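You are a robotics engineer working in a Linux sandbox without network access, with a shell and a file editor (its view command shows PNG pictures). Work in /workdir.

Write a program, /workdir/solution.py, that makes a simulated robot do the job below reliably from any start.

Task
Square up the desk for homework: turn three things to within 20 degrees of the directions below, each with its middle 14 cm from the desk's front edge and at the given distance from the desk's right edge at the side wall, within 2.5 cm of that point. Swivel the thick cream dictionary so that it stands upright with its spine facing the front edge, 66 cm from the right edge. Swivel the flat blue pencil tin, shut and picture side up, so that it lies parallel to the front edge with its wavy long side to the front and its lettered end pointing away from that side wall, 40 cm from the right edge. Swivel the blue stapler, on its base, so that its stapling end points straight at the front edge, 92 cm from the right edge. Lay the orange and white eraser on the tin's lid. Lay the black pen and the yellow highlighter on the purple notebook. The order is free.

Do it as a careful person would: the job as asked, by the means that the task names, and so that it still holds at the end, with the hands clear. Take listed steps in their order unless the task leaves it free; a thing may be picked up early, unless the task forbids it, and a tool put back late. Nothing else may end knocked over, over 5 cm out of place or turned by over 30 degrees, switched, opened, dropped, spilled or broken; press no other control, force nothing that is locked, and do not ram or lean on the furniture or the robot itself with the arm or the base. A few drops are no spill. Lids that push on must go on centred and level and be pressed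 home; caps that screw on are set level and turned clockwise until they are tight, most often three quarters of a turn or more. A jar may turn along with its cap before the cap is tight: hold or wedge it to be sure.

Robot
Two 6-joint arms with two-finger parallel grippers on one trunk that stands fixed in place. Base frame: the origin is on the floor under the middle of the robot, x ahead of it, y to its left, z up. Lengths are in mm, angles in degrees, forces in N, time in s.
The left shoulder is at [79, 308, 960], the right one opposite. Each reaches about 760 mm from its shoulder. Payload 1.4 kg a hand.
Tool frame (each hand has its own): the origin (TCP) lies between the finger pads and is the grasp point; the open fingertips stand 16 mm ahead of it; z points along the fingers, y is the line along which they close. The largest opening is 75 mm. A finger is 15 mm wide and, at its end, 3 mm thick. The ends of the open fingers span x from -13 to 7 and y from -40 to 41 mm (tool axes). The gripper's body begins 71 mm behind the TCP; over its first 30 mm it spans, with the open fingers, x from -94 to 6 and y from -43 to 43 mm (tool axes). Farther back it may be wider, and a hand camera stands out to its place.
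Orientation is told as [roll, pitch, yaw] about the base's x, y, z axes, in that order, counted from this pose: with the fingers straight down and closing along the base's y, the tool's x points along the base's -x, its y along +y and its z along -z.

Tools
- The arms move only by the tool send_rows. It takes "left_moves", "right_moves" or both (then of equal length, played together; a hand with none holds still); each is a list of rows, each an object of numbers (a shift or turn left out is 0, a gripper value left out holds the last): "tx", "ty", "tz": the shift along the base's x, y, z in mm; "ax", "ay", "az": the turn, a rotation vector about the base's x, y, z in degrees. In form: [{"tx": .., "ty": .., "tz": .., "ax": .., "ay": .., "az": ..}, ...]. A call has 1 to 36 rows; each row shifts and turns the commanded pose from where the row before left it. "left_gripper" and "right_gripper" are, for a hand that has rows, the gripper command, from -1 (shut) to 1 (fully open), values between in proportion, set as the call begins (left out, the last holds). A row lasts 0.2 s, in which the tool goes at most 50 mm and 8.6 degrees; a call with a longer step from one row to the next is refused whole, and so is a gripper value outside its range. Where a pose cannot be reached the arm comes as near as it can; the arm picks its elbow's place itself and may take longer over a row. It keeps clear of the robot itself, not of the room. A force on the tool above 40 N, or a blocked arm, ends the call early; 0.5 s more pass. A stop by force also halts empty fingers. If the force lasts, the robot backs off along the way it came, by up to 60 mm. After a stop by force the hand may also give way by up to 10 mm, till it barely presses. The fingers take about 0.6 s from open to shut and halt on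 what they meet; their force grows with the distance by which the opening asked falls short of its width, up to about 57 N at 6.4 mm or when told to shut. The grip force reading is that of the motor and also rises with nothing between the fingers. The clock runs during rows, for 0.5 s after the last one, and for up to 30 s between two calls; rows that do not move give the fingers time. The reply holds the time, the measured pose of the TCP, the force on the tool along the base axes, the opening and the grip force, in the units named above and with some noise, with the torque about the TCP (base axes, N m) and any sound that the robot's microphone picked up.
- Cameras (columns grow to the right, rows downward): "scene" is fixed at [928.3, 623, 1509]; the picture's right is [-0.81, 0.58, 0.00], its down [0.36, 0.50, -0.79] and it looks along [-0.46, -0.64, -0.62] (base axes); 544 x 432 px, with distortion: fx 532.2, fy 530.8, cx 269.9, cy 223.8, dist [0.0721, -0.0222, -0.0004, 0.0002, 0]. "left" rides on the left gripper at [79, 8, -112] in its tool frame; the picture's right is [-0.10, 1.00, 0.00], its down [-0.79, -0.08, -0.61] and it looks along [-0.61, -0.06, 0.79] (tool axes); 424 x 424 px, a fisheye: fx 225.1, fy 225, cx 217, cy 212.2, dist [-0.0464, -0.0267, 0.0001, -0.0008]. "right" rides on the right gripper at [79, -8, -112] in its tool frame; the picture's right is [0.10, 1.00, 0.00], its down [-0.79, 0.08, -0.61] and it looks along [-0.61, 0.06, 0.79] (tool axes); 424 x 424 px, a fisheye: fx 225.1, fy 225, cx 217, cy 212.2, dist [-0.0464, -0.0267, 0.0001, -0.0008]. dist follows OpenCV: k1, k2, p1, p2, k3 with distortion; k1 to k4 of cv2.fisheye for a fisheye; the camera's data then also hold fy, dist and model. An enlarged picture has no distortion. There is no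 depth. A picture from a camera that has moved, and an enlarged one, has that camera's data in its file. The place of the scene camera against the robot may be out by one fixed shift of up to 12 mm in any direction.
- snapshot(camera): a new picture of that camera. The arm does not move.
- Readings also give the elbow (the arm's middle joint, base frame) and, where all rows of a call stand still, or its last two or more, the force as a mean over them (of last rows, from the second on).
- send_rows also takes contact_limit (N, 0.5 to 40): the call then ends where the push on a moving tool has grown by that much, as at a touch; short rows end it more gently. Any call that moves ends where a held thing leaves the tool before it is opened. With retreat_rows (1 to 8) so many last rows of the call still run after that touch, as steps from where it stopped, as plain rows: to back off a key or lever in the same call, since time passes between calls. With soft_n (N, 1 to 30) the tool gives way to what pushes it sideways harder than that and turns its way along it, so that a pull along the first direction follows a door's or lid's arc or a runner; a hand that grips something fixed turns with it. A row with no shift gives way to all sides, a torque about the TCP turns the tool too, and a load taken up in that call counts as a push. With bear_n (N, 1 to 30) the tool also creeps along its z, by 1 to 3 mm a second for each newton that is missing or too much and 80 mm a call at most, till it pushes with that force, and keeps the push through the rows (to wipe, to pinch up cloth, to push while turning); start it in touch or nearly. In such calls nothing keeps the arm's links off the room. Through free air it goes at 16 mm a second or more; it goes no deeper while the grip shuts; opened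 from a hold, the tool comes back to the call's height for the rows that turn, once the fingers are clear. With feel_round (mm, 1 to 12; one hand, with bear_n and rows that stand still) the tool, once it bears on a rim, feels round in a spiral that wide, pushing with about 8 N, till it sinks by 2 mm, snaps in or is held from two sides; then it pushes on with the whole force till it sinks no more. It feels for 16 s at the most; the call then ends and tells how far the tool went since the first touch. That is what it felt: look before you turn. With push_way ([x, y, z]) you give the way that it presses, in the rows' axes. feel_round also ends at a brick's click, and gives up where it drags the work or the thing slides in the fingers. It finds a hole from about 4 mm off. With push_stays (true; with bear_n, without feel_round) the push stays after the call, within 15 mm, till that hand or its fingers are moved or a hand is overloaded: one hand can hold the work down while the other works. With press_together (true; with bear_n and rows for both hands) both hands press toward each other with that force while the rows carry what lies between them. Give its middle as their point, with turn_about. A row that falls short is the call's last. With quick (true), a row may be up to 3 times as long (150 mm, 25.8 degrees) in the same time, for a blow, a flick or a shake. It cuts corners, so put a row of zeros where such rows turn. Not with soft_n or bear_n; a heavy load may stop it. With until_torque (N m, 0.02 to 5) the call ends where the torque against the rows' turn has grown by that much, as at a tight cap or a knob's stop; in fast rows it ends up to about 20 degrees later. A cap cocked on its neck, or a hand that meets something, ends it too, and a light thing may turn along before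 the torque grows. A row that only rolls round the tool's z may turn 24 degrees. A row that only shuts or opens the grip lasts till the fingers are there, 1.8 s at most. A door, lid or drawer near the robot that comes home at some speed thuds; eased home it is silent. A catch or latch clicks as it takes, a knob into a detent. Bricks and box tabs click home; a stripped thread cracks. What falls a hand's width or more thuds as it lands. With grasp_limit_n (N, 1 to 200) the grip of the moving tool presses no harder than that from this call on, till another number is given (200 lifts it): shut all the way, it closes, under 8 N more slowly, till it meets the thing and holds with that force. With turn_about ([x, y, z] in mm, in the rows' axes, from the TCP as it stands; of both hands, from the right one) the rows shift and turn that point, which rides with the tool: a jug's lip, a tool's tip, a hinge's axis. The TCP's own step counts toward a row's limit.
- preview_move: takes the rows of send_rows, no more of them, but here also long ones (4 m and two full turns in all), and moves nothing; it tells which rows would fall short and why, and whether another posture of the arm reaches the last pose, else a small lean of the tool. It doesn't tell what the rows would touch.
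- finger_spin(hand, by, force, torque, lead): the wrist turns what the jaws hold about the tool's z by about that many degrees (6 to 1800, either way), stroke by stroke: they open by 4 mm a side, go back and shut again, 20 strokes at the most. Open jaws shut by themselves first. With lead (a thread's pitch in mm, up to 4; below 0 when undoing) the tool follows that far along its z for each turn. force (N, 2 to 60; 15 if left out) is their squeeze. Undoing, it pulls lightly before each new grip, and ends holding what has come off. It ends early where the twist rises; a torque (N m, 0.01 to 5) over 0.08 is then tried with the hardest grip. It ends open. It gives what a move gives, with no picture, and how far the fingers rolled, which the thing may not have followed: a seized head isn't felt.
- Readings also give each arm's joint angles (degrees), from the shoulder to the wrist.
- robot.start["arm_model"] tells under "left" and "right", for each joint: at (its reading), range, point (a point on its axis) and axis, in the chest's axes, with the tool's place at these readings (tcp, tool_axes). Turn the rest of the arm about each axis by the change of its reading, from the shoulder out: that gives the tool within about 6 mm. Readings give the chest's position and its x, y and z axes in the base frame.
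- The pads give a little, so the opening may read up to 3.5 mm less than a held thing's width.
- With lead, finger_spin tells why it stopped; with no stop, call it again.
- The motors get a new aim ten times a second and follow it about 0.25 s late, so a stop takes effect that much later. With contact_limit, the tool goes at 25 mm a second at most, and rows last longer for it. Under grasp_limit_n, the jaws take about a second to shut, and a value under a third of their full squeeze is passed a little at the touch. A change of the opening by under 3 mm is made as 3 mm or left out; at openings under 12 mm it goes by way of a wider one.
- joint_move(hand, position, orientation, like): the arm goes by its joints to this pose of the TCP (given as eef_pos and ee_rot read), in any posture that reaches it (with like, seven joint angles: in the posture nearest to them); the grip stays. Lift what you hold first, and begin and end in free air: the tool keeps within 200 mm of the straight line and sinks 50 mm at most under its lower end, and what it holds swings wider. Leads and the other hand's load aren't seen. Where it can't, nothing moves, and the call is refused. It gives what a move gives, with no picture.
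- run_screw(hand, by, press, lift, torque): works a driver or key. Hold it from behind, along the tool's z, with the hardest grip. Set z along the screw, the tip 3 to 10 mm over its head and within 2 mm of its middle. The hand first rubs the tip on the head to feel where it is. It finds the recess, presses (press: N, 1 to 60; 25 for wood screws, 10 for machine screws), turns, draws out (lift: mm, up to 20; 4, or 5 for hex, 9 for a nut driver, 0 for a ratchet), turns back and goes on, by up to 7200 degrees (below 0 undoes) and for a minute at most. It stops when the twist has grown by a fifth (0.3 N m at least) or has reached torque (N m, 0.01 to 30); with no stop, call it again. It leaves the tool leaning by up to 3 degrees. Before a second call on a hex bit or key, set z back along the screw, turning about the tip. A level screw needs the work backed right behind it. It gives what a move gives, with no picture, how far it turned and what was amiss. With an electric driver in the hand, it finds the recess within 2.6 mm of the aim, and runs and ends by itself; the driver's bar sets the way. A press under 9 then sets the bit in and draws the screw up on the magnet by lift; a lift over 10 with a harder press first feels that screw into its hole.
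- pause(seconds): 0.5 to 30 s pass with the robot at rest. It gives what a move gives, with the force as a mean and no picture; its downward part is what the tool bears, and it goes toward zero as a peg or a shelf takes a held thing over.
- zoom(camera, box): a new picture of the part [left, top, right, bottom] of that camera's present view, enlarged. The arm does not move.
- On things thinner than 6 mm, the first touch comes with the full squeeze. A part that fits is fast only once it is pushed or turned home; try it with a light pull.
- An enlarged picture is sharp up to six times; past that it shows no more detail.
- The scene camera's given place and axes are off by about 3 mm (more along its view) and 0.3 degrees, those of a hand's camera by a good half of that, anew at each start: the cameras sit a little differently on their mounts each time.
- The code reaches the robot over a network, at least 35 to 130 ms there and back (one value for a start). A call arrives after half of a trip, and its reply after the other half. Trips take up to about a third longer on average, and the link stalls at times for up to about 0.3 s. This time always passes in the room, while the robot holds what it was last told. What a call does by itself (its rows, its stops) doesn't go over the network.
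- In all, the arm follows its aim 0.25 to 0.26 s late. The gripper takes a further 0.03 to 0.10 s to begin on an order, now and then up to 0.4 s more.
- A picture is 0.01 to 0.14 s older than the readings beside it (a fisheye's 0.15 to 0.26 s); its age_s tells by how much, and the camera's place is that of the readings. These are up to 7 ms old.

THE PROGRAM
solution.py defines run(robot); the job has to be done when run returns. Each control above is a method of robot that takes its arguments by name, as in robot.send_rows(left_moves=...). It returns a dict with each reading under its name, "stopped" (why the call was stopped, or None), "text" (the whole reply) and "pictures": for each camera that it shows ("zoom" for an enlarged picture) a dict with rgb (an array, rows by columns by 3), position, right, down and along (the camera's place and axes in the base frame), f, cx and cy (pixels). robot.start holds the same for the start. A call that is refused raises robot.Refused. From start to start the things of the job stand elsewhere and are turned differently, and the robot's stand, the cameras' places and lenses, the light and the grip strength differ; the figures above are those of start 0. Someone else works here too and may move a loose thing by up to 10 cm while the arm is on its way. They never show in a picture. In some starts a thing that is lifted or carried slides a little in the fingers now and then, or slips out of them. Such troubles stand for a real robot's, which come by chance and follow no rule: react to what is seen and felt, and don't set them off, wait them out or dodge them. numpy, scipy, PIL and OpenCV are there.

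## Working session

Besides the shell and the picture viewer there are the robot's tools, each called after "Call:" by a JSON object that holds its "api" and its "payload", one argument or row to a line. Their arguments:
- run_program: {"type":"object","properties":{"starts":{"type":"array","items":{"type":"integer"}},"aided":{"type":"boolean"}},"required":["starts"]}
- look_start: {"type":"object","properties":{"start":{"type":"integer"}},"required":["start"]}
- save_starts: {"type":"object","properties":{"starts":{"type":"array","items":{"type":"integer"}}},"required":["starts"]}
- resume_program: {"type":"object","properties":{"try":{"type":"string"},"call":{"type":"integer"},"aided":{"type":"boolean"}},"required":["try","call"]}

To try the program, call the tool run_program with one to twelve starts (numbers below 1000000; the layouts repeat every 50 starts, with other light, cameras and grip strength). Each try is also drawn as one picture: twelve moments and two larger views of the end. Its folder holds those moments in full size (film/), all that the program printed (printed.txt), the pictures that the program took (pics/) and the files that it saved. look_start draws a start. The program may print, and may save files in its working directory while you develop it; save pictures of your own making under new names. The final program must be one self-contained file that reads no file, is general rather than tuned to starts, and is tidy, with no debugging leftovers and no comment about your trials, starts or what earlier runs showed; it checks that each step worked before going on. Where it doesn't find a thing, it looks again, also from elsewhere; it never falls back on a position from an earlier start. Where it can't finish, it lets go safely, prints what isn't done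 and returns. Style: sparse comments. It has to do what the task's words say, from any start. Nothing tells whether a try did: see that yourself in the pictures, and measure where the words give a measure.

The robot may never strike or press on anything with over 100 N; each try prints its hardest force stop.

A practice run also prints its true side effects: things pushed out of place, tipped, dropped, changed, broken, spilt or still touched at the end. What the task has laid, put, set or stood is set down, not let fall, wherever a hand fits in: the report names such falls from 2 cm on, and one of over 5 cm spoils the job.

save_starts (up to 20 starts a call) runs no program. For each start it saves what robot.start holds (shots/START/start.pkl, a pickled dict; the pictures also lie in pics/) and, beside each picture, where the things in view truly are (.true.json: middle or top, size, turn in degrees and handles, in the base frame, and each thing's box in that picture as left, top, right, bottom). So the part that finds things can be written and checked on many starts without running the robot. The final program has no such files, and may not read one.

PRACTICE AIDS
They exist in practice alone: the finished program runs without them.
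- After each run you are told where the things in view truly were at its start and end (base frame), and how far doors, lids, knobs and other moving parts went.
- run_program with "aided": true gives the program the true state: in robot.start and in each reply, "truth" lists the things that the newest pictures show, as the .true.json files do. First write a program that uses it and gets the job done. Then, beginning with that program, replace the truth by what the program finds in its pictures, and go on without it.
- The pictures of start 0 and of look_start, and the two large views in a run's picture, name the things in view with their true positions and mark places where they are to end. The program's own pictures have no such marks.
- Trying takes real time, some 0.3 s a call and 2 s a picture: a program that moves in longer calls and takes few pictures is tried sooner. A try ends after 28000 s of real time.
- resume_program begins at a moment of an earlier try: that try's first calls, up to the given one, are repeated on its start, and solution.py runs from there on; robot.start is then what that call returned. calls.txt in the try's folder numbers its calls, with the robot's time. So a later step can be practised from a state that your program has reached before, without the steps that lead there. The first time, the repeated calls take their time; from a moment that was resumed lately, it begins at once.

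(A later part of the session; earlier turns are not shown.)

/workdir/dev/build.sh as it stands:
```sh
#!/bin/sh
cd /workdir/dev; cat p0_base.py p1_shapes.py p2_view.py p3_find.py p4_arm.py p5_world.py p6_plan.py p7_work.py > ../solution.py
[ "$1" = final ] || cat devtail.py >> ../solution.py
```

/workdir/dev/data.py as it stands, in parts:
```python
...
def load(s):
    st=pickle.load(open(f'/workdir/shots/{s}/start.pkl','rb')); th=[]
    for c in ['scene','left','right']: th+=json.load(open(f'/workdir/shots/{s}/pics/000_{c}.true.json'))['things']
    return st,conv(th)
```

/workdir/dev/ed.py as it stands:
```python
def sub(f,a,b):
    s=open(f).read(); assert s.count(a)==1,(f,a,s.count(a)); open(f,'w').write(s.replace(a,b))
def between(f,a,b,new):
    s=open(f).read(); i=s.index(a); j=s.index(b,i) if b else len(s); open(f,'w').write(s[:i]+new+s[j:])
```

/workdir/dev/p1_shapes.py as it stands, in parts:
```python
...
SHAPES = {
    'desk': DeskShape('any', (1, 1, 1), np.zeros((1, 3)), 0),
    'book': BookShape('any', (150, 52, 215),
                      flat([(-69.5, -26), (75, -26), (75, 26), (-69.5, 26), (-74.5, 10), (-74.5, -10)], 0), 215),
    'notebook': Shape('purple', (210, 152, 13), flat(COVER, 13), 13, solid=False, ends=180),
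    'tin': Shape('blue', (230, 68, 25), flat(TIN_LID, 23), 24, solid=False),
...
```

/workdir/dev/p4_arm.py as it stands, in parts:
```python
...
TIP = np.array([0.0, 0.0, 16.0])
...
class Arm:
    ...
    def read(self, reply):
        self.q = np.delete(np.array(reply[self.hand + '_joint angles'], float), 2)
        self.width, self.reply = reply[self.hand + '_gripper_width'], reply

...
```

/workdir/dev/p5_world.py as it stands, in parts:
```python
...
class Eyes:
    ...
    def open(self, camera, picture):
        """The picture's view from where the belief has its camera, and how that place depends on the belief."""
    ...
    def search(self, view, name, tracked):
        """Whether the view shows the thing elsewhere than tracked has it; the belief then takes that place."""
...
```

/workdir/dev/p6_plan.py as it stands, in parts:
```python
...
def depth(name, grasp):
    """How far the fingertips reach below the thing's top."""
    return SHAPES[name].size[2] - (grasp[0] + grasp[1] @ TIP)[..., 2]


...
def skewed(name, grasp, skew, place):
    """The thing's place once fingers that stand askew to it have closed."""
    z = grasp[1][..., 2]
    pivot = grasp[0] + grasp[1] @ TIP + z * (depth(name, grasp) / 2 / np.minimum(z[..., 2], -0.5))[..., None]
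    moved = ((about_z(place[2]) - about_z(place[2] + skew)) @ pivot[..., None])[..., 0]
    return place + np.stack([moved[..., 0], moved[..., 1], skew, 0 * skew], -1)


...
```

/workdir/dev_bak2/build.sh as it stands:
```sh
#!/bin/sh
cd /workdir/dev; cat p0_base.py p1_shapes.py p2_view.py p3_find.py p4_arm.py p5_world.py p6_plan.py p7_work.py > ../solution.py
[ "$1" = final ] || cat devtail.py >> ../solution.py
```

```bash
cd /workdir; awk '$1>=54 && $1<=66' runs/019_start26/trace.txt | sed 's/  */ /g' | cut -c1-170; cd dev; cat > t30.py <<'E'
# vertical force at the end of the descent round small things
import sys,re,glob,numpy as np
rows=[]
for d in sorted(glob.glob('../runs/01[0-27-9]_*/trace.txt')):
    L=open(d).read().split('\n'); plan=None; last=None
    for l in L:
        if ' PLAN ' in l and 'none' not in l: plan=l.split()
        if ' move ' in l: last=l
        if 'grip (0,' in l and plan[2] in('pen','eraser','highlighter'):
            e=np.array(re.search(r'err \[(.*?)\]',last).group(1).split(),float); F=np.array(re.search(r'F \[(.*?)\]',last).group(1).split(),float)
            rows.append((np.linalg.norm(F),d.split('/')[2],plan[2],plan[3],plan[5],e[2],F))
rows.sort(key=lambda r:-r[0])
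for r in rows[:14]: print(r)
print(len(rows),np.percentile([r[0] for r in rows],[10,50,90]),np.percentile([r[5] for r in rows],[5,10,50,90,95]))
E
python t30.py
```

```text
54 look right des:0.99/44 boo:0.94/25 tin*:0.98/105 era:0.73/16 [ 515.8 -102.1 -90.1 0. ] dz 93.7
54 PLAN eraser left lean 40 tip [0. 0. 0.] skew 0.0 cost 3.5 [408.3 143.3 140.7 0. ] -> [ 515.8 -102.1 104.9 25. ]
55 move r 18 err [-0.5 -0.2 -0.5] dq [ 0.1 -0.4 0.5 -0.4 0.2 0. ] F [4. 2. 1.] w 74.5 
56 move l 17 err [-0.7 -0. 0.1] dq [-0.1 -0.2 0.3 -0.2 -0.2 -0. ] F [ 3. -0. -1.] w 40.9 
57 look left des:0.98/80 boo:0.97/87 not:0.35/12 tin:0.94/18 hig:0.90/7 pen:0.90/7 era*:0.99/23 [409.1 145. 140.4 0. ] dz 80.5
58 move l 4 err [ 1.6 0.6 -0.4] dq [-0.2 0.3 -0.5 0.3 -0.1 -0.2] F [-4. 0. 0.] w 40.9 
59 look left des:0.97/69 boo:0.98/75 not:0.51/7 tin:0.87/10 pen:0.92/6 era*:0.96/27 [409.1 145.6 140.5 0. ] dz 37.1
60 move l 4 err [-1.7 0.8 9.2] dq [-0.1 -2.3 0.4 1.6 -0.2 0.2] F [-8. 3. 16.] w 40.6 
61 move l 1 err [-2.6 0.1 3.1] dq [ 0.1 -1. 0.2 1.1 -0.1 0.2] F [-7. 4. 7.] w 40.9 
62 look left des:0.92/69 boo:0.99/61 not:0.20/6 tin:0.88/8 pen:0.93/6 era:0.89/24 dz 18.1
63 TRUTH eraser [395. 150. 786. 141.] -> [399. 149. 786. 141.]
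63 grip (0, 25) 21.0 26.6
64 TRUTH eraser [399. 149. 786. 141.] -> [395. 150. 818. 140.]
64 move l 5 err [-0.1 0.8 -0.9] dq [-0.1 0.1 -0. 0. -0. -0.1] F [ 0. -0. -3.] w 21.0 
65 TRUTH eraser [395. 150. 818. 140.] -> [502. -87. 818. 106.]
66 TRUTH eraser [502. -87. 818. 106.] -> [506. -94. 817. 105.]
66 move l 38 err [0.2 0.9 1.3] dq [-0. -0.3 0.2 0.1 0.2 -0.1] F [0. 0. 1.] w 21.0 
(np.float64(16.30950643030009), '010_start11', 'eraser', 'right', '40', np.float64(11.3), array([-5., -4., 15.]))
(np.float64(10.677078252031311), '019_start26', 'eraser', 'left', '40', np.float64(3.1), array([-7.,  4.,  7.]))
(np.float64(10.488088481701515), '010_start11', 'pen', 'right', '15', np.float64(10.3), array([-3.,  1., 10.]))
(np.float64(9.273618495495704), '010_start6', 'highlighter', 'right', '15', np.float64(9.3), array([-2., -1.,  9.]))
(np.float64(9.1104335791443), '010_start6', 'pen', 'right', '20', np.float64(10.0), array([-1.,  1.,  9.]))
(np.float64(9.055385138137417), '011_start61', 'highlighter', 'right', '0', np.float64(6.2), array([-1., -0.,  9.]))
(np.float64(8.774964387392123), '010_start11', 'eraser', 'right', '5', np.float64(8.7), array([4., 5., 6.]))
(np.float64(8.774964387392123), '011_start15', 'eraser', 'right', '10', np.float64(4.7), array([5., 4., 6.]))
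(np.float64(8.48528137423857), '011_start17', 'pen', 'right', '20', np.float64(3.0), array([-2.,  2.,  8.]))
(np.float64(8.306623862918075), '017_start154', 'eraser', 'right', '30', np.float64(3.0), array([-7., -4.,  2.]))
(np.float64(8.12403840463596), '010_start12', 'highlighter', 'right', '25', np.float64(6.4), array([-1., -1.,  8.]))
(np.float64(8.12403840463596), '010_start7', 'eraser', 'right', '35', np.float64(8.9), array([ 1., -1.,  8.]))
(np.float64(8.06225774829855), '010_start11', 'highlighter', 'right', '0', np.float64(6.3), array([0., 1., 8.]))
(np.float64(8.06225774829855), '011_start57', 'pen', 'right', '10', np.float64(6.6), array([-0.,  1.,  8.]))
121 [4.         6.08276253 8.06225775] [3.  3.  4.  8.7 9.7]
```

```bash
cd /workdir; python - <<'E'
from PIL import Image
ims=[Image.open(f'runs/018_start26/pics/{n}_left.png') for n in ('058','060','065','069','074')]
W=Image.new('RGB',(424*3,424*2))
for i,m in enumerate(ims): W.paste(m,(424*(i%3),424*(i//3)))
W.save('v/m.png')
E
```

```text
Traceback (most recent call last):
  File "<stdin>", line 2, in <module>
FileNotFoundError: [Errno 2] No such file or directory: 'runs/018_start26/pics/058_left.png'
```

View /workdir/v/m.png

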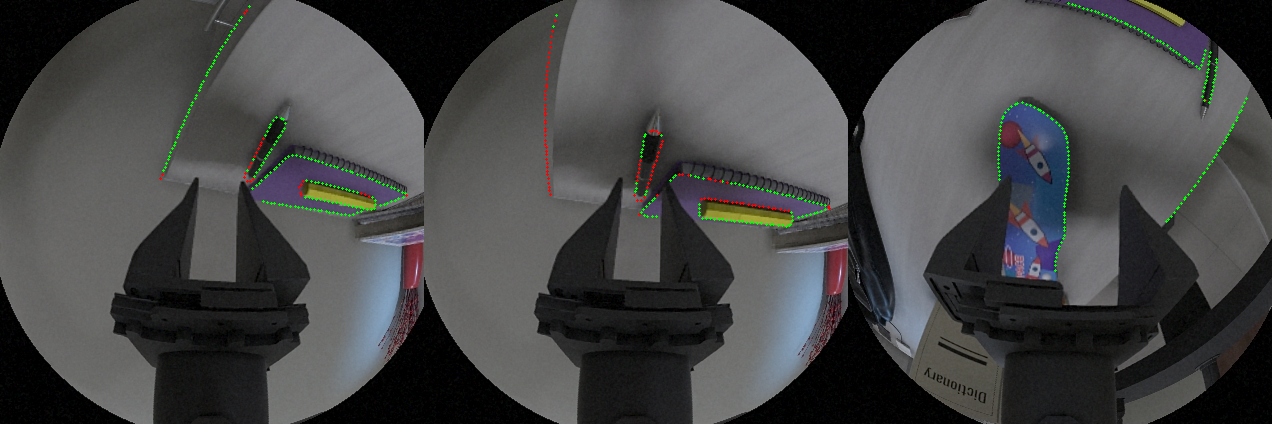

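```bash
cd /workdir; ls runs/018_start26/pics | grep left.png | tr '\n' ' '; python - <<'E'
from PIL import Image
import glob
fs=sorted(glob.glob('runs/018_start26/pics/*_left.png'))[1:7]
W=Image.new('RGB',(424*3,424*2))
for i,f in enumerate(fs): W.paste(Image.open(f),(424*(i%3),424*(i//3)))
W.save('v/m2.png')
E
```

```text
000_left.png 074_left.png 076_left.png 082_left.png 084_left.png 086_left.png 092_left.png 099_left.png 105_left.png 109_left.png 111_left.png 115_left.png 128_left.png 131_left.png 133_left.png 139_left.png 150_left.png 
```

View /workdir/v/m2.png

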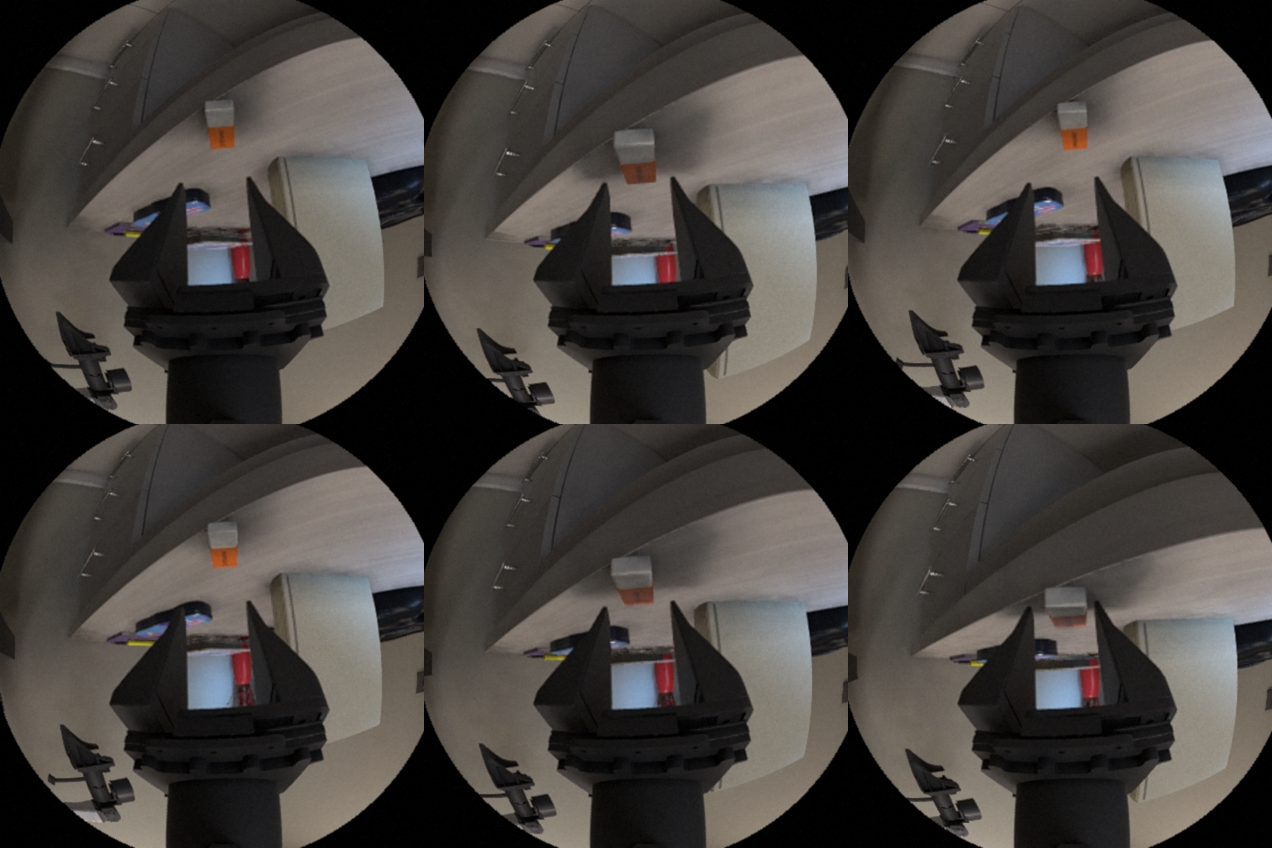

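```bash
cd /workdir; cat > solution.py <<'E'
def run(robot):
    s = robot.start
    print({k: s[k] for k in s if k.startswith('left') or k == 'stopped'})
    print(s['text'][:600])
E
```

```text
(no output)
```

Call:
{"api": "resume_program", "payload": {
  "try": "018_start26",
  "call": 61
}}

```text
start 26: the program ran to its end; ended at 115 s after 0 calls; force stops 1, the hardest at 40 N; side effects: none; picture: runs/020_start26/film.png
truly, at the start (base frame, mm): book middle [565.0, 183.0, 887.0], turned -45.0 degrees; desk front strip top [505.0, 190.0, 780.0], turned -90.0 degrees; stapler middle [519.0, 506.0, 796.0], turned -50.0 degrees; highlighter middle [405.0, -169.0, 788.0], turned -100.0 degrees; notebook middle [595.0, -366.0, 786.0], turned 91.0 degrees; blue pencil tin middle [529.0, -82.0, 791.0], turned -40.0 degrees; eraser middle [395.0, 150.0, 786.0], turned 141.0 degrees; pen middle [405.0, -411.0, 785.0], turned 96.0 degrees; highlighter cap middle [396.0, -217.0, 788.0], turned -101.0 degrees; stapler arm middle [520.0, 505.0, 821.0], turned to -0.0 degrees (shut 0.0, open 9.0); pencil tin lid middle [530.0, -80.0, 804.0], turned to -0.0 degrees (shut 0.0, open 130.0)
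truly, at the end (base frame, mm): book middle [565.0, 183.0, 887.0], turned -45.0 degrees; desk front strip top [505.0, 190.0, 780.0], turned -90.0 degrees; stapler middle [519.0, 506.0, 796.0], turned -50.0 degrees; highlighter middle [601.0, -345.0, 801.0], turned -179.0 degrees; notebook middle [597.0, -369.0, 786.0], turned 91.0 degrees; blue pencil tin middle [512.0, -105.0, 791.0], turned -90.0 degrees; eraser middle [395.0, 150.0, 786.0], turned 141.0 degrees; pen middle [569.0, -397.0, 798.0], turned -164.0 degrees; pencil tin lid middle [514.0, -104.0, 804.0], turned to -0.0 degrees (shut 0.0, open 130.0); highlighter cap middle [552.0, -346.0, 801.0], turned -179.0 degrees; backpack zip pull middle [754.0, 171.0, 859.0], turned to 25.0 degrees (shut 0.0, open 175.0); stapler arm middle [520.0, 505.0, 821.0], turned to -0.0 degrees (shut 0.0, open 9.0)
truly, parts that move: stapler arm turns from 0 (shut) to 9 (open) degrees: -0 at the start, -0 to -0 on the way, -0 at the end; pencil tin lid turns from 0 (shut) to 130 (open) degrees: -0 at the start, -0 to -0 on the way, -0 at the end; top drawer unit drawer slides from 0 (shut) to 445 (open) mm: 0 at the start, 0 to 0 on the way, 0 at the end; dark brown magazine cover turns from 0 (shut) to 180 (open) degrees: -0 at the start, -0 to -0 on the way, -0 at the end; navy magazine cover turns from 0 (shut) to 180 (open) degrees: -0 at the start, -0 to -0 on the way, -0 at the end; thick reading book cover turns from 0 (shut) to 180 (open) degrees: -0 at the start, -0 to -0 on the way, -0 at the end; backpack zip pull turns from 0 (shut) to 175 (open) degrees: 25 at the start, 25 to 25 on the way, 25 at the end
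{'stopped': 'stopped in row 5 (left hand): the force on the tool passed its limit at 40 N (the readings are from after the stop); the commanded pose is now the measured one', 'left_eef_pos': [394.6, 152.9, 790.0], 'left_ee_rot': [1.6, -37.4, -41.6], 'left_force': [-1.0, 0.4, -0.3], 'left_torque': [0.02, -0.1, 0.04], 'left_gripper_width': 40.9, 'left_finger_force': 0.0, 'left_joint angles': [20.7, 19.0, 0.0, 137.6, -12.6, 79.0, -16.8], 'left_elbow': [158.9, 263.1, 1209.9], "left joints allow a turn about the tool's z of": [100.0, -140.0]}
t: 114.7
left_eef_pos: [394.6, 152.9, 790.0]
left_ee_rot: [1.6, -37.4, -41.6]
left_force: [-1.0, 0.4, -0.3]
left_torque: [0.02, -0.1, 0.04]
left_gripper_width: 40.9
left_finger_force: 0.0
left_joint angles: [20.7, 19.0, 0.0, 137.6, -12.6, 79.0, -16.8]
left_elbow: [158.9, 263.1, 1209.9]
right_eef_pos: [307.0, -257.7, 1029.8]
right_ee_rot: [0.2, -0.4, 0.1]
right_force: [0.1, 0.7, 0.2]
right_torque: [-0.01, 0.01, 0.0]
right_gripper_width: 75.0
right_finger_force: 0.1
right_joint angles: [8.2, 5.3, 0.0, 87.6, 86.7, 89.9, 8.1]
right_elbow: [104.0, -293.9, 1223.0]
left joints allow a turn about the
```

Call:
{"api": "resume_program", "payload": {
  "try": "018_start26",
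  "call": 59
}}

```text
start 26: the program ran to its end; ended at 113 s after 0 calls; force stops 0; side effects: none; picture: runs/021_start26/film.png
truly, at the start (base frame, mm): book middle [565.0, 183.0, 887.0], turned -45.0 degrees; desk front strip top [505.0, 190.0, 780.0], turned -90.0 degrees; stapler middle [519.0, 506.0, 796.0], turned -50.0 degrees; highlighter middle [405.0, -169.0, 788.0], turned -100.0 degrees; notebook middle [595.0, -366.0, 786.0], turned 91.0 degrees; blue pencil tin middle [529.0, -82.0, 791.0], turned -40.0 degrees; eraser middle [395.0, 150.0, 786.0], turned 141.0 degrees; pen middle [405.0, -411.0, 785.0], turned 96.0 degrees; highlighter cap middle [396.0, -217.0, 788.0], turned -101.0 degrees; stapler arm middle [520.0, 505.0, 821.0], turned to -0.0 degrees (shut 0.0, open 9.0); pencil tin lid middle [530.0, -80.0, 804.0], turned to -0.0 degrees (shut 0.0, open 130.0)
truly, at the end (base frame, mm): book middle [565.0, 183.0, 887.0], turned -45.0 degrees; desk front strip top [505.0, 190.0, 780.0], turned -90.0 degrees; stapler middle [519.0, 506.0, 796.0], turned -50.0 degrees; highlighter middle [601.0, -345.0, 801.0], turned -179.0 degrees; notebook middle [597.0, -369.0, 786.0], turned 91.0 degrees; blue pencil tin middle [512.0, -105.0, 791.0], turned -90.0 degrees; eraser middle [395.0, 150.0, 786.0], turned 141.0 degrees; pen middle [569.0, -397.0, 798.0], turned -164.0 degrees; pencil tin lid middle [514.0, -104.0, 804.0], turned to -0.0 degrees (shut 0.0, open 130.0); highlighter cap middle [552.0, -346.0, 801.0], turned -179.0 degrees; backpack zip pull middle [754.0, 171.0, 859.0], turned to 25.0 degrees (shut 0.0, open 175.0); stapler arm middle [520.0, 505.0, 821.0], turned to -0.0 degrees (shut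 0.0, open 9.0)
truly, parts that move: stapler arm turns from 0 (shut) to 9 (open) degrees: -0 at the start, -0 to -0 on the way, -0 at the end; pencil tin lid turns from 0 (shut) to 130 (open) degrees: -0 at the start, -0 to -0 on the way, -0 at the end; top drawer unit drawer slides from 0 (shut) to 445 (open) mm: 0 at the start, 0 to 0 on the way, 0 at the end; dark brown magazine cover turns from 0 (shut) to 180 (open) degrees: -0 at the start, -0 to -0 on the way, -0 at the end; navy magazine cover turns from 0 (shut) to 180 (open) degrees: -0 at the start, -0 to -0 on the way, -0 at the end; thick reading book cover turns from 0 (shut) to 180 (open) degrees: -0 at the start, -0 to -0 on the way, -0 at the end; backpack zip pull turns from 0 (shut) to 175 (open) degrees: 25 at the start, 25 to 25 on the way, 25 at the end
{'stopped': None, 'left_eef_pos': [396.4, 152.3, 808.3], 'left_ee_rot': [1.9, -37.6, -41.3], 'left_force': [-3.7, 1.1, -2.0], 'left_torque': [0.0, -0.03, 0.1], 'left_gripper_width': 40.9, 'left_finger_force': 0.0, 'left_joint angles': [20.9, 15.5, 0.0, 136.4, -8.3, 79.5, -16.3], 'left_elbow': [144.9, 268.1, 1213.9], "left joints allow a turn about the tool's z of": [100.0, -140.0]}
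t: 112.7
left_eef_pos: [396.4, 152.3, 808.3]
left_ee_rot: [1.9, -37.6, -41.3]
left_force: [-3.7, 1.1, -2.0]
left_torque: [0.0, -0.03, 0.1]
left_gripper_width: 40.9
left_finger_force: 0.0
left_joint angles: [20.9, 15.5, 0.0, 136.4, -8.3, 79.5, -16.3]
left_elbow: [144.9, 268.1, 1213.9]
right_eef_pos: [307.1, -258.1, 1029.9]
right_ee_rot: [0.1, -0.4, 0.0]
right_force: [2.9, 1.3, 1.8]
right_torque: [0.0, 0.02, 0.02]
right_gripper_width: 75.0
right_finger_force: 0.1
right_joint angles: [8.2, 5.3, 0.0, 87.6, 86.7, 89.9, 8.1]
right_elbow: [104.0, -293.9, 1223.0]
left joints allow a turn about the too
```

Call:
{"api": "resume_program", "payload": {
  "try": "018_start26",
  "call": 73
}}

```text
start 26: the program ran to its end; ended at 127 s after 0 calls; force stops 1, the hardest at 40 N; side effects: none; picture: runs/022_start26/film.png
truly, at the start (base frame, mm): book middle [565.0, 183.0, 887.0], turned -45.0 degrees; desk front strip top [505.0, 190.0, 780.0], turned -90.0 degrees; stapler middle [519.0, 506.0, 796.0], turned -50.0 degrees; highlighter middle [405.0, -169.0, 788.0], turned -100.0 degrees; notebook middle [595.0, -366.0, 786.0], turned 91.0 degrees; blue pencil tin middle [529.0, -82.0, 791.0], turned -40.0 degrees; eraser middle [395.0, 150.0, 786.0], turned 141.0 degrees; pen middle [405.0, -411.0, 785.0], turned 96.0 degrees; highlighter cap middle [396.0, -217.0, 788.0], turned -101.0 degrees; stapler arm middle [520.0, 505.0, 821.0], turned to -0.0 degrees (shut 0.0, open 9.0); pencil tin lid middle [530.0, -80.0, 804.0], turned to -0.0 degrees (shut 0.0, open 130.0)
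truly, at the end (base frame, mm): book middle [565.0, 183.0, 887.0], turned -45.0 degrees; desk front strip top [505.0, 190.0, 780.0], turned -90.0 degrees; stapler middle [519.0, 506.0, 796.0], turned -50.0 degrees; highlighter middle [601.0, -345.0, 801.0], turned -179.0 degrees; notebook middle [597.0, -369.0, 786.0], turned 91.0 degrees; blue pencil tin middle [512.0, -105.0, 791.0], turned -90.0 degrees; eraser middle [395.0, 150.0, 786.0], turned 141.0 degrees; pen middle [569.0, -397.0, 798.0], turned -164.0 degrees; pencil tin lid middle [514.0, -104.0, 804.0], turned to -0.0 degrees (shut 0.0, open 130.0); highlighter cap middle [552.0, -346.0, 801.0], turned -179.0 degrees; backpack zip pull middle [754.0, 171.0, 859.0], turned to 25.0 degrees (shut 0.0, open 175.0); stapler arm middle [520.0, 505.0, 821.0], turned to -0.0 degrees (shut 0.0, open 9.0)
truly, parts that move: stapler arm turns from 0 (shut) to 9 (open) degrees: -0 at the start, -0 to -0 on the way, -0 at the end; pencil tin lid turns from 0 (shut) to 130 (open) degrees: -0 at the start, -0 to -0 on the way, -0 at the end; backpack zip pull turns from 0 (shut) to 175 (open) degrees: 25 at the start, 25 to 25 on the way, 25 at the end
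{'stopped': None, 'left_eef_pos': [391.5, 152.3, 788.7], 'left_ee_rot': [0.8, -42.1, -40.6], 'left_force': [-8.6, 4.3, 9.1], 'left_torque': [0.12, -0.3, 0.14], 'left_gripper_width': 40.6, 'left_finger_force': 0.0, 'left_joint angles': [20.0, 18.4, 0.0, 142.7, -21.6, 77.1, -15.6], 'left_elbow': [156.9, 265.1, 1209.9], "left joints allow a turn about the tool's z of": [100.0, -140.0]}
t: 127.4
left_eef_pos: [391.5, 152.3, 788.7]
left_ee_rot: [0.8, -42.1, -40.6]
left_force: [-8.6, 4.3, 9.1]
left_torque: [0.12, -0.3, 0.14]
left_gripper_width: 40.6
left_finger_force: 0.0
left_joint angles: [20.0, 18.4, 0.0, 142.7, -21.6, 77.1, -15.6]
left_elbow: [156.9, 265.1, 1209.9]
right_eef_pos: [307.1, -257.8, 1029.8]
right_ee_rot: [0.2, -0.4, 0.1]
right_force: [0.2, 0.7, 0.3]
right_torque: [-0.01, 0.01, 0.0]
right_gripper_width: 75.0
right_finger_force: 0.1
right_joint angles: [8.2, 5.3, 0.0, 87.6, 86.7, 89.9, 8.1]
right_elbow: [104.0, -293.9, 1223.0]
left joints allow a turn about the t
```

```bash
cd /workdir; cp final_v1.py solution.py; python - <<'E'
import pickle
log,_=pickle.load(open('runs/019_start26/log.pkl','rb'))
for i in (58,60,61,63):
    r=log[i][2]; print(i,r['left_eef_pos'],r['left_ee_rot'],r['left_force'],r['left_joint angles'])
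print([ {k:round(v,1) for k,v in m.items()} for m in log[60][1]['left_moves']])
E
```

```text
58 [395.4, 152.3, 810.3] [1.7, -37.3, -41.4] [-3.8, 0.4, 0.4] [20.8, 15.1, 0.0, 136.1, -7.2, 79.3, -16.5]
60 [393.3, 154.5, 789.4] [1.3, -37.7, -40.8] [-8.0, 2.8, 16.0] [20.5, 18.7, 0.0, 138.4, -13.5, 79.0, -16.2]
61 [392.9, 153.7, 790.0] [1.2, -37.2, -40.9] [-7.3, 3.6, 7.0] [20.7, 18.7, 0.0, 137.9, -12.4, 79.1, -16.2]
63 [398.7, 152.4, 790.1] [2.2, -37.6, -41.5] [-1.0, 0.5, 3.0] [20.8, 19.4, 0.0, 137.2, -13.0, 79.7, -16.5]
[{'tx': -6.3, 'ty': 4.0, 'tz': -12.6, 'ax': 0.1, 'ay': 1.2, 'az': 0.7}, {'tx': -0.2, 'ty': 0.3, 'tz': -7.4, 'ax': -0.0, 'ay': 0.0, 'az': 0.0}, {'tx': -0.2, 'ty': 0.3, 'tz': -7.4, 'ax': -0.0, 'ay': 0.0, 'az': 0.0}, {'tx': -0.2, 'ty': 0.3, 'tz': -7.4, 'ax': -0.0, 'ay': 0.0, 'az': 0.0}, {'tx': 0.0, 'ty': 0.0, 'tz': 0.0, 'ax': 0.0, 'ay': 0.0, 'az': 0.0}]
```

```bash
cd /workdir/dev; python - <<'E'
from ed import sub
sub('p6_plan.py',"""    z = grasp[1][..., 2]
    pivot = grasp[0] + grasp[1] @ TIP + z * (depth(name, grasp) / 2 / np.minimum(z[..., 2], -0.5))[..., None]
""","""    z, tip = grasp[1][..., 2], grasp[0] + grasp[1] @ TIP
    top = tip + z * (depth(name, grasp) / np.minimum(z[..., 2], -0.5))[..., None]
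    pivot = np.where(np.abs(top[..., :1]) < SHAPES[name].size[0] / 2, (tip + top) / 2, tip)
""")
E
cat t14.py | head -50; cd ..; sh dev/build.sh; ls shots | tr '\n' ' '
```

```text
from vis import *
import sys,time
class R0:
    def __init__(s,st): s.start=st
for s in [int(a) for a in sys.argv[1:]] or [a for a in ALL if a<50]:
    st,T=load(s); w=Worker(R0(st)); b=w.belief; t0=time.time()
    for m in truthmarks(T): b.put(m.name,m.pose,0); b.sure[m.name]=3
    out=[]
    for k in range(12):
        plan=w.choose()
        if plan is None: break
        a=plan.arm; g=GRIPS[plan.name]; up=depth(plan.name,plan.grasp)+CLEAR
        for o in w.arms.values():
            if o is not a: o.q=o.home
        way=w.planner.way(a,a.q,a.solve(*hover(a,*tool_at(plan.grasp,raised(plan.route[0],up)))),w.planner.opening(plan.name))
        lean=np.degrees(np.arccos(-plan.grasp[1][2,2])); bend=np.linalg.norm((plan.route[13]-(plan.route[0]+plan.route[-1])/2)[:3])
        b.move(plan.name,plan.route[-1]); w.moves[plan.name]+=1; a.q=a.solve(*tool_at(plan.grasp,raised(plan.route[-1],up)))
        out.append(f"{plan.name[:4]}:{a.hand[0]}{lean:.0f}{'s%d'%plan.skew if plan.skew else ''}({plan.cost:.0f})"+(f" bend{bend:.0f}" if bend>1 else '')+(f" miss{w.miss(plan.name):.1f}" if w.miss(plan.name)>(.7 if plan.name in LAY else .1) else '')+(' NOWAY' if way is None else '+'*(len(way)-2)))
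    print(s,', '.join(out),w.undone() or '',round(time.time()-t0))
0 1 10 100 101 102 103 104 105 106 107 108 109 11 110 111 112 113 114 115 116 117 119 12 13 14 15 16 17 19 2 3 4 5 50 51 52 53 54 55 56 57 58 59 6 60 61 62 63 64 65 66 67 69 7 8 9 
```

Call:
{"api": "run_program", "payload": {
  "starts": [74,124,204],
  "aided": true
}}

```text
start 74: the program ran to its end; ended at 235 s after 125 calls; force stops 1, the hardest at 40 N; side effects: none; picture: runs/023_start74/film.png
truly, at the start (base frame, mm): book middle [508.0, 230.0, 887.0], turned -45.0 degrees; desk front strip top [555.0, 190.0, 780.0], turned -90.0 degrees; stapler middle [642.0, 451.0, 796.0], turned -50.0 degrees; highlighter middle [455.0, -169.0, 788.0], turned -100.0 degrees; notebook middle [623.0, -344.0, 786.0], turned 60.0 degrees; blue pencil tin middle [579.0, -82.0, 791.0], turned -40.0 degrees; eraser middle [442.0, 76.0, 786.0], turned -79.0 degrees; pen middle [470.0, -350.0, 785.0], turned -90.0 degrees; highlighter cap middle [446.0, -216.0, 788.0], turned -101.0 degrees; pencil tin lid middle [580.0, -80.0, 804.0], turned to -0.0 degrees (shut 0.0, open 130.0); stapler arm middle [643.0, 450.0, 821.0], turned to -0.0 degrees (shut 0.0, open 9.0)
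truly, at the end (base frame, mm): book middle [559.0, 165.0, 887.0], turned -89.0 degrees; desk front strip top [555.0, 190.0, 780.0], turned -90.0 degrees; stapler middle [561.0, 414.0, 796.0], turned -3.0 degrees; highlighter middle [627.0, -364.0, 801.0], turned 164.0 degrees; notebook middle [623.0, -345.0, 786.0], turned 60.0 degrees; blue pencil tin middle [559.0, -95.0, 791.0], turned -83.0 degrees; eraser middle [556.0, -88.0, 811.0], turned 112.0 degrees; pen middle [635.0, -322.0, 798.0], turned -30.0 degrees; highlighter cap middle [580.0, -352.0, 801.0], turned 165.0 degrees; pencil tin lid middle [561.0, -94.0, 804.0], turned to -0.0 degrees (shut 0.0, open 130.0); stapler arm middle [562.0, 414.0, 821.0], turned to -0.0 degrees (shut 0.0, open 9.0)
truly, parts that move: pencil tin lid turns from 0 (shut) to 130 (open) degrees: -0 at the start, -0 to -0 on the way, -0 at the end; stapler arm turns from 0 (shut) to 9 (open) degrees: -0 at the start, -0 to -0 on the way, -0 at the end; top drawer unit drawer slides from 0 (shut) to 445 (open) mm: 0 at the start, 0 to 0 on the way, 0 at the end; dark brown magazine cover turns from 0 (shut) to 180 (open) degrees: -0 at the start, -0 to -0 on the way, -0 at the end; navy magazine cover turns from 0 (shut) to 180 (open) degrees: -0 at the start, -0 to -0 on the way, -0 at the end; thick reading book cover turns from 0 (shut) to 180 (open) degrees: -0 at the start, -0 to -0 on the way, -0 at the end; middle drawer unit drawer slides from 0 (shut) to 445 (open) mm: 0 at the start, 0 to 0 on the way, 0 at the end; white basketball magazine cover turns from 0 (shut) to 180 (open) degrees: -0 at the start, -0 to -0 on the way, -0 at the end
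Interrupted: stopped in row 6 (left hand): the force on the tool passed its limit at 40 N (the readings are from after the stop); the commanded pose is now the measured one
Done.
calls 126 pics 40 cpu 27

start 124: the program ran to its end; ended at 234 s after 124 calls; force stops 0; side effects: none; picture: runs/023_start124/film.png
truly, at the start (base frame, mm): book middle [508.0, 230.0, 887.0], turned -45.0 degrees; desk front strip top [555.0, 190.0, 780.0], turned -90.0 degrees; stapler middle [642.0, 451.0, 796.0], turned -50.0 degrees; highlighter middle [455.0, -169.0, 788.0], turned -100.0 degrees; notebook middle [623.0, -344.0, 786.0], turned 60.0 degrees; blue pencil tin middle [579.0, -82.0, 791.0], turned -40.0 degrees; eraser middle [442.0, 76.0, 786.0], turned -79.0 degrees; pen middle [470.0, -350.0, 785.0], turned -90.0 degrees; highlighter cap middle [446.0, -216.0, 788.0], turned -101.0 degrees; pencil tin lid middle [580.0, -80.0, 804.0], turned to -0.0 degrees (shut 0.0, open 130.0); stapler arm middle [643.0, 450.0, 821.0], turned to -0.0 degrees (shut 0.0, open 9.0)
truly, at the end (base frame, mm): book middle [559.0, 173.0, 887.0], turned -90.0 degrees; desk front strip top [555.0, 190.0, 780.0], turned -90.0 degrees; stapler middle [559.0, 420.0, 796.0], turned -5.0 degrees; highlighter middle [625.0, -361.0, 801.0], turned 164.0 degrees; notebook middle [623.0, -344.0, 786.0], turned 60.0 degrees; blue pencil tin middle [557.0, -96.0, 791.0], turned -83.0 degrees; eraser middle [554.0, -104.0, 811.0], turned -98.0 degrees; pen middle [641.0, -324.0, 798.0], turned -31.0 degrees; highlighter cap middle [578.0, -348.0, 801.0], turned 165.0 degrees; pencil tin lid middle [558.0, -96.0, 804.0], turned to -0.0 degrees (shut 0.0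, open 130.0); stapler arm middle [560.0, 420.0, 821.0], turned to -0.0 degrees (shut 0.0, open 9.0)
truly, parts that move: pencil tin lid turns from 0 (shut) to 130 (open) degrees: -0 at the start, -0 to -0 on the way, -0 at the end; stapler arm turns from 0 (shut) to 9 (open) degrees: -0 at the start, -0 to -0 on the way, -0 at the end; top drawer unit drawer slides from 0 (shut) to 445 (open) mm: 0 at the start, 0 to 0 on the way, 0 at the end; dark brown magazine cover turns from 0 (shut) to 180 (open) degrees: -0 at the start, -0 to -0 on the way, -0 at the end; navy magazine cover turns from 0 (shut) to 180 (open) degrees: -0 at the start, -0 to -0 on the way, -0 at the end; thick reading book cover turns from 0 (shut) to 180 (open) degrees: -0 at the start, -0 to -0 on the way, -0 at the end; middle drawer unit drawer slides from 0 (shut) to 445 (open) mm: 0 at the start, 0 to 0 on the way, 0 at the end; white basketball magazine cover turns from 0 (shut) to 180 (open) degrees: -0 at the start, -0 to -0 on the way, -0 at the end
Done.
calls 125 pics 38 cpu 27

start 204: the program ran to its end; ended at 284 s after 149 calls; force stops 0; side effects: none; picture: runs/023_start204/film.png
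truly, at the start (base frame, mm): book middle [658.0, 73.0, 887.0], turned -45.0 degrees; desk front strip top [555.0, 140.0, 780.0], turned -90.0 degrees; stapler middle [669.0, 442.0, 796.0], turned -50.0 degrees; highlighter middle [455.0, -219.0, 788.0], turned -100.0 degrees; notebook middle [621.0, -415.0, 786.0], turned 55.0 degrees; blue pencil tin middle [596.0, -114.0, 791.0], turned -40.0 degrees; eraser middle [450.0, 89.0, 786.0], turned -81.0 degrees; pen middle [470.0, -400.0, 785.0], turned -90.0 degrees; highlighter cap middle [446.0, -267.0, 788.0], turned -101.0 degrees; pencil tin lid middle [597.0, -112.0, 804.0], turned to -0.0 degrees (shut 0.0, open 130.0); stapler arm middle [670.0, 441.0, 821.0], turned to -0.0 degrees (shut 0.0, open 9.0)
truly, at the end (base frame, mm): book middle [558.0, 102.0, 887.0], turned -90.0 degrees; desk front strip top [555.0, 140.0, 780.0], turned -90.0 degrees; stapler middle [564.0, 373.0, 796.0], turned 2.0 degrees; highlighter middle [620.0, -435.0, 801.0], turned 161.0 degrees; notebook middle [621.0, -416.0, 786.0], turned 55.0 degrees; blue pencil tin middle [560.0, -152.0, 791.0], turned -91.0 degrees; eraser middle [560.0, -143.0, 811.0], turned 105.0 degrees; pen middle [634.0, -396.0, 798.0], turned -36.0 degrees; pencil tin lid middle [562.0, -151.0, 804.0], turned to -0.0 degrees (shut 0.0, open 130.0); stapler arm middle [565.0, 373.0, 821.0], turned to -0.0 degrees (shut 0.0, open 9.0); highlighter cap middle [574.0, -419.0, 801.0], turned 160.0 degrees
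truly, parts that move: pencil tin lid turns from 0 (shut) to 130 (open) degrees: -0 at the start, -0 to -0 on the way, -0 at the end; stapler arm turns from 0 (shut) to 9 (open) degrees: -0 at the start, -0 to -0 on the way, -0 at the end; top drawer unit drawer slides from 0 (shut) to 445 (open) mm: 0 at the start, 0 to 0 on the way, 0 at the end; dark brown magazine cover turns from 0 (shut) to 180 (open) degrees: -0 at the start, -0 to -0 on the way, -0 at the end; navy magazine cover turns from 0 (shut) to 180 (open) degrees: -0 at the start, -0 to -0 on the way, -0 at the end; thick reading book cover turns from 0 (shut) to 180 (open) degrees: -0 at the start, -0 to -0 on the way, -0 at the end; middle drawer unit drawer slides from 0 (shut) to 445 (open) mm: 0 at the start, 0 to 0 on the way, 0 at the end; backpack zip pull turns from 0 (shut) to 175 (open) degrees: 25 at the start, 25 to 25 on the way, 25 at the end
Interrupted: stopped in row 25 (left hand): the held thing left the tool; the commanded pose is now the measured one
Done.
calls 150 pics 44 cpu 28
```

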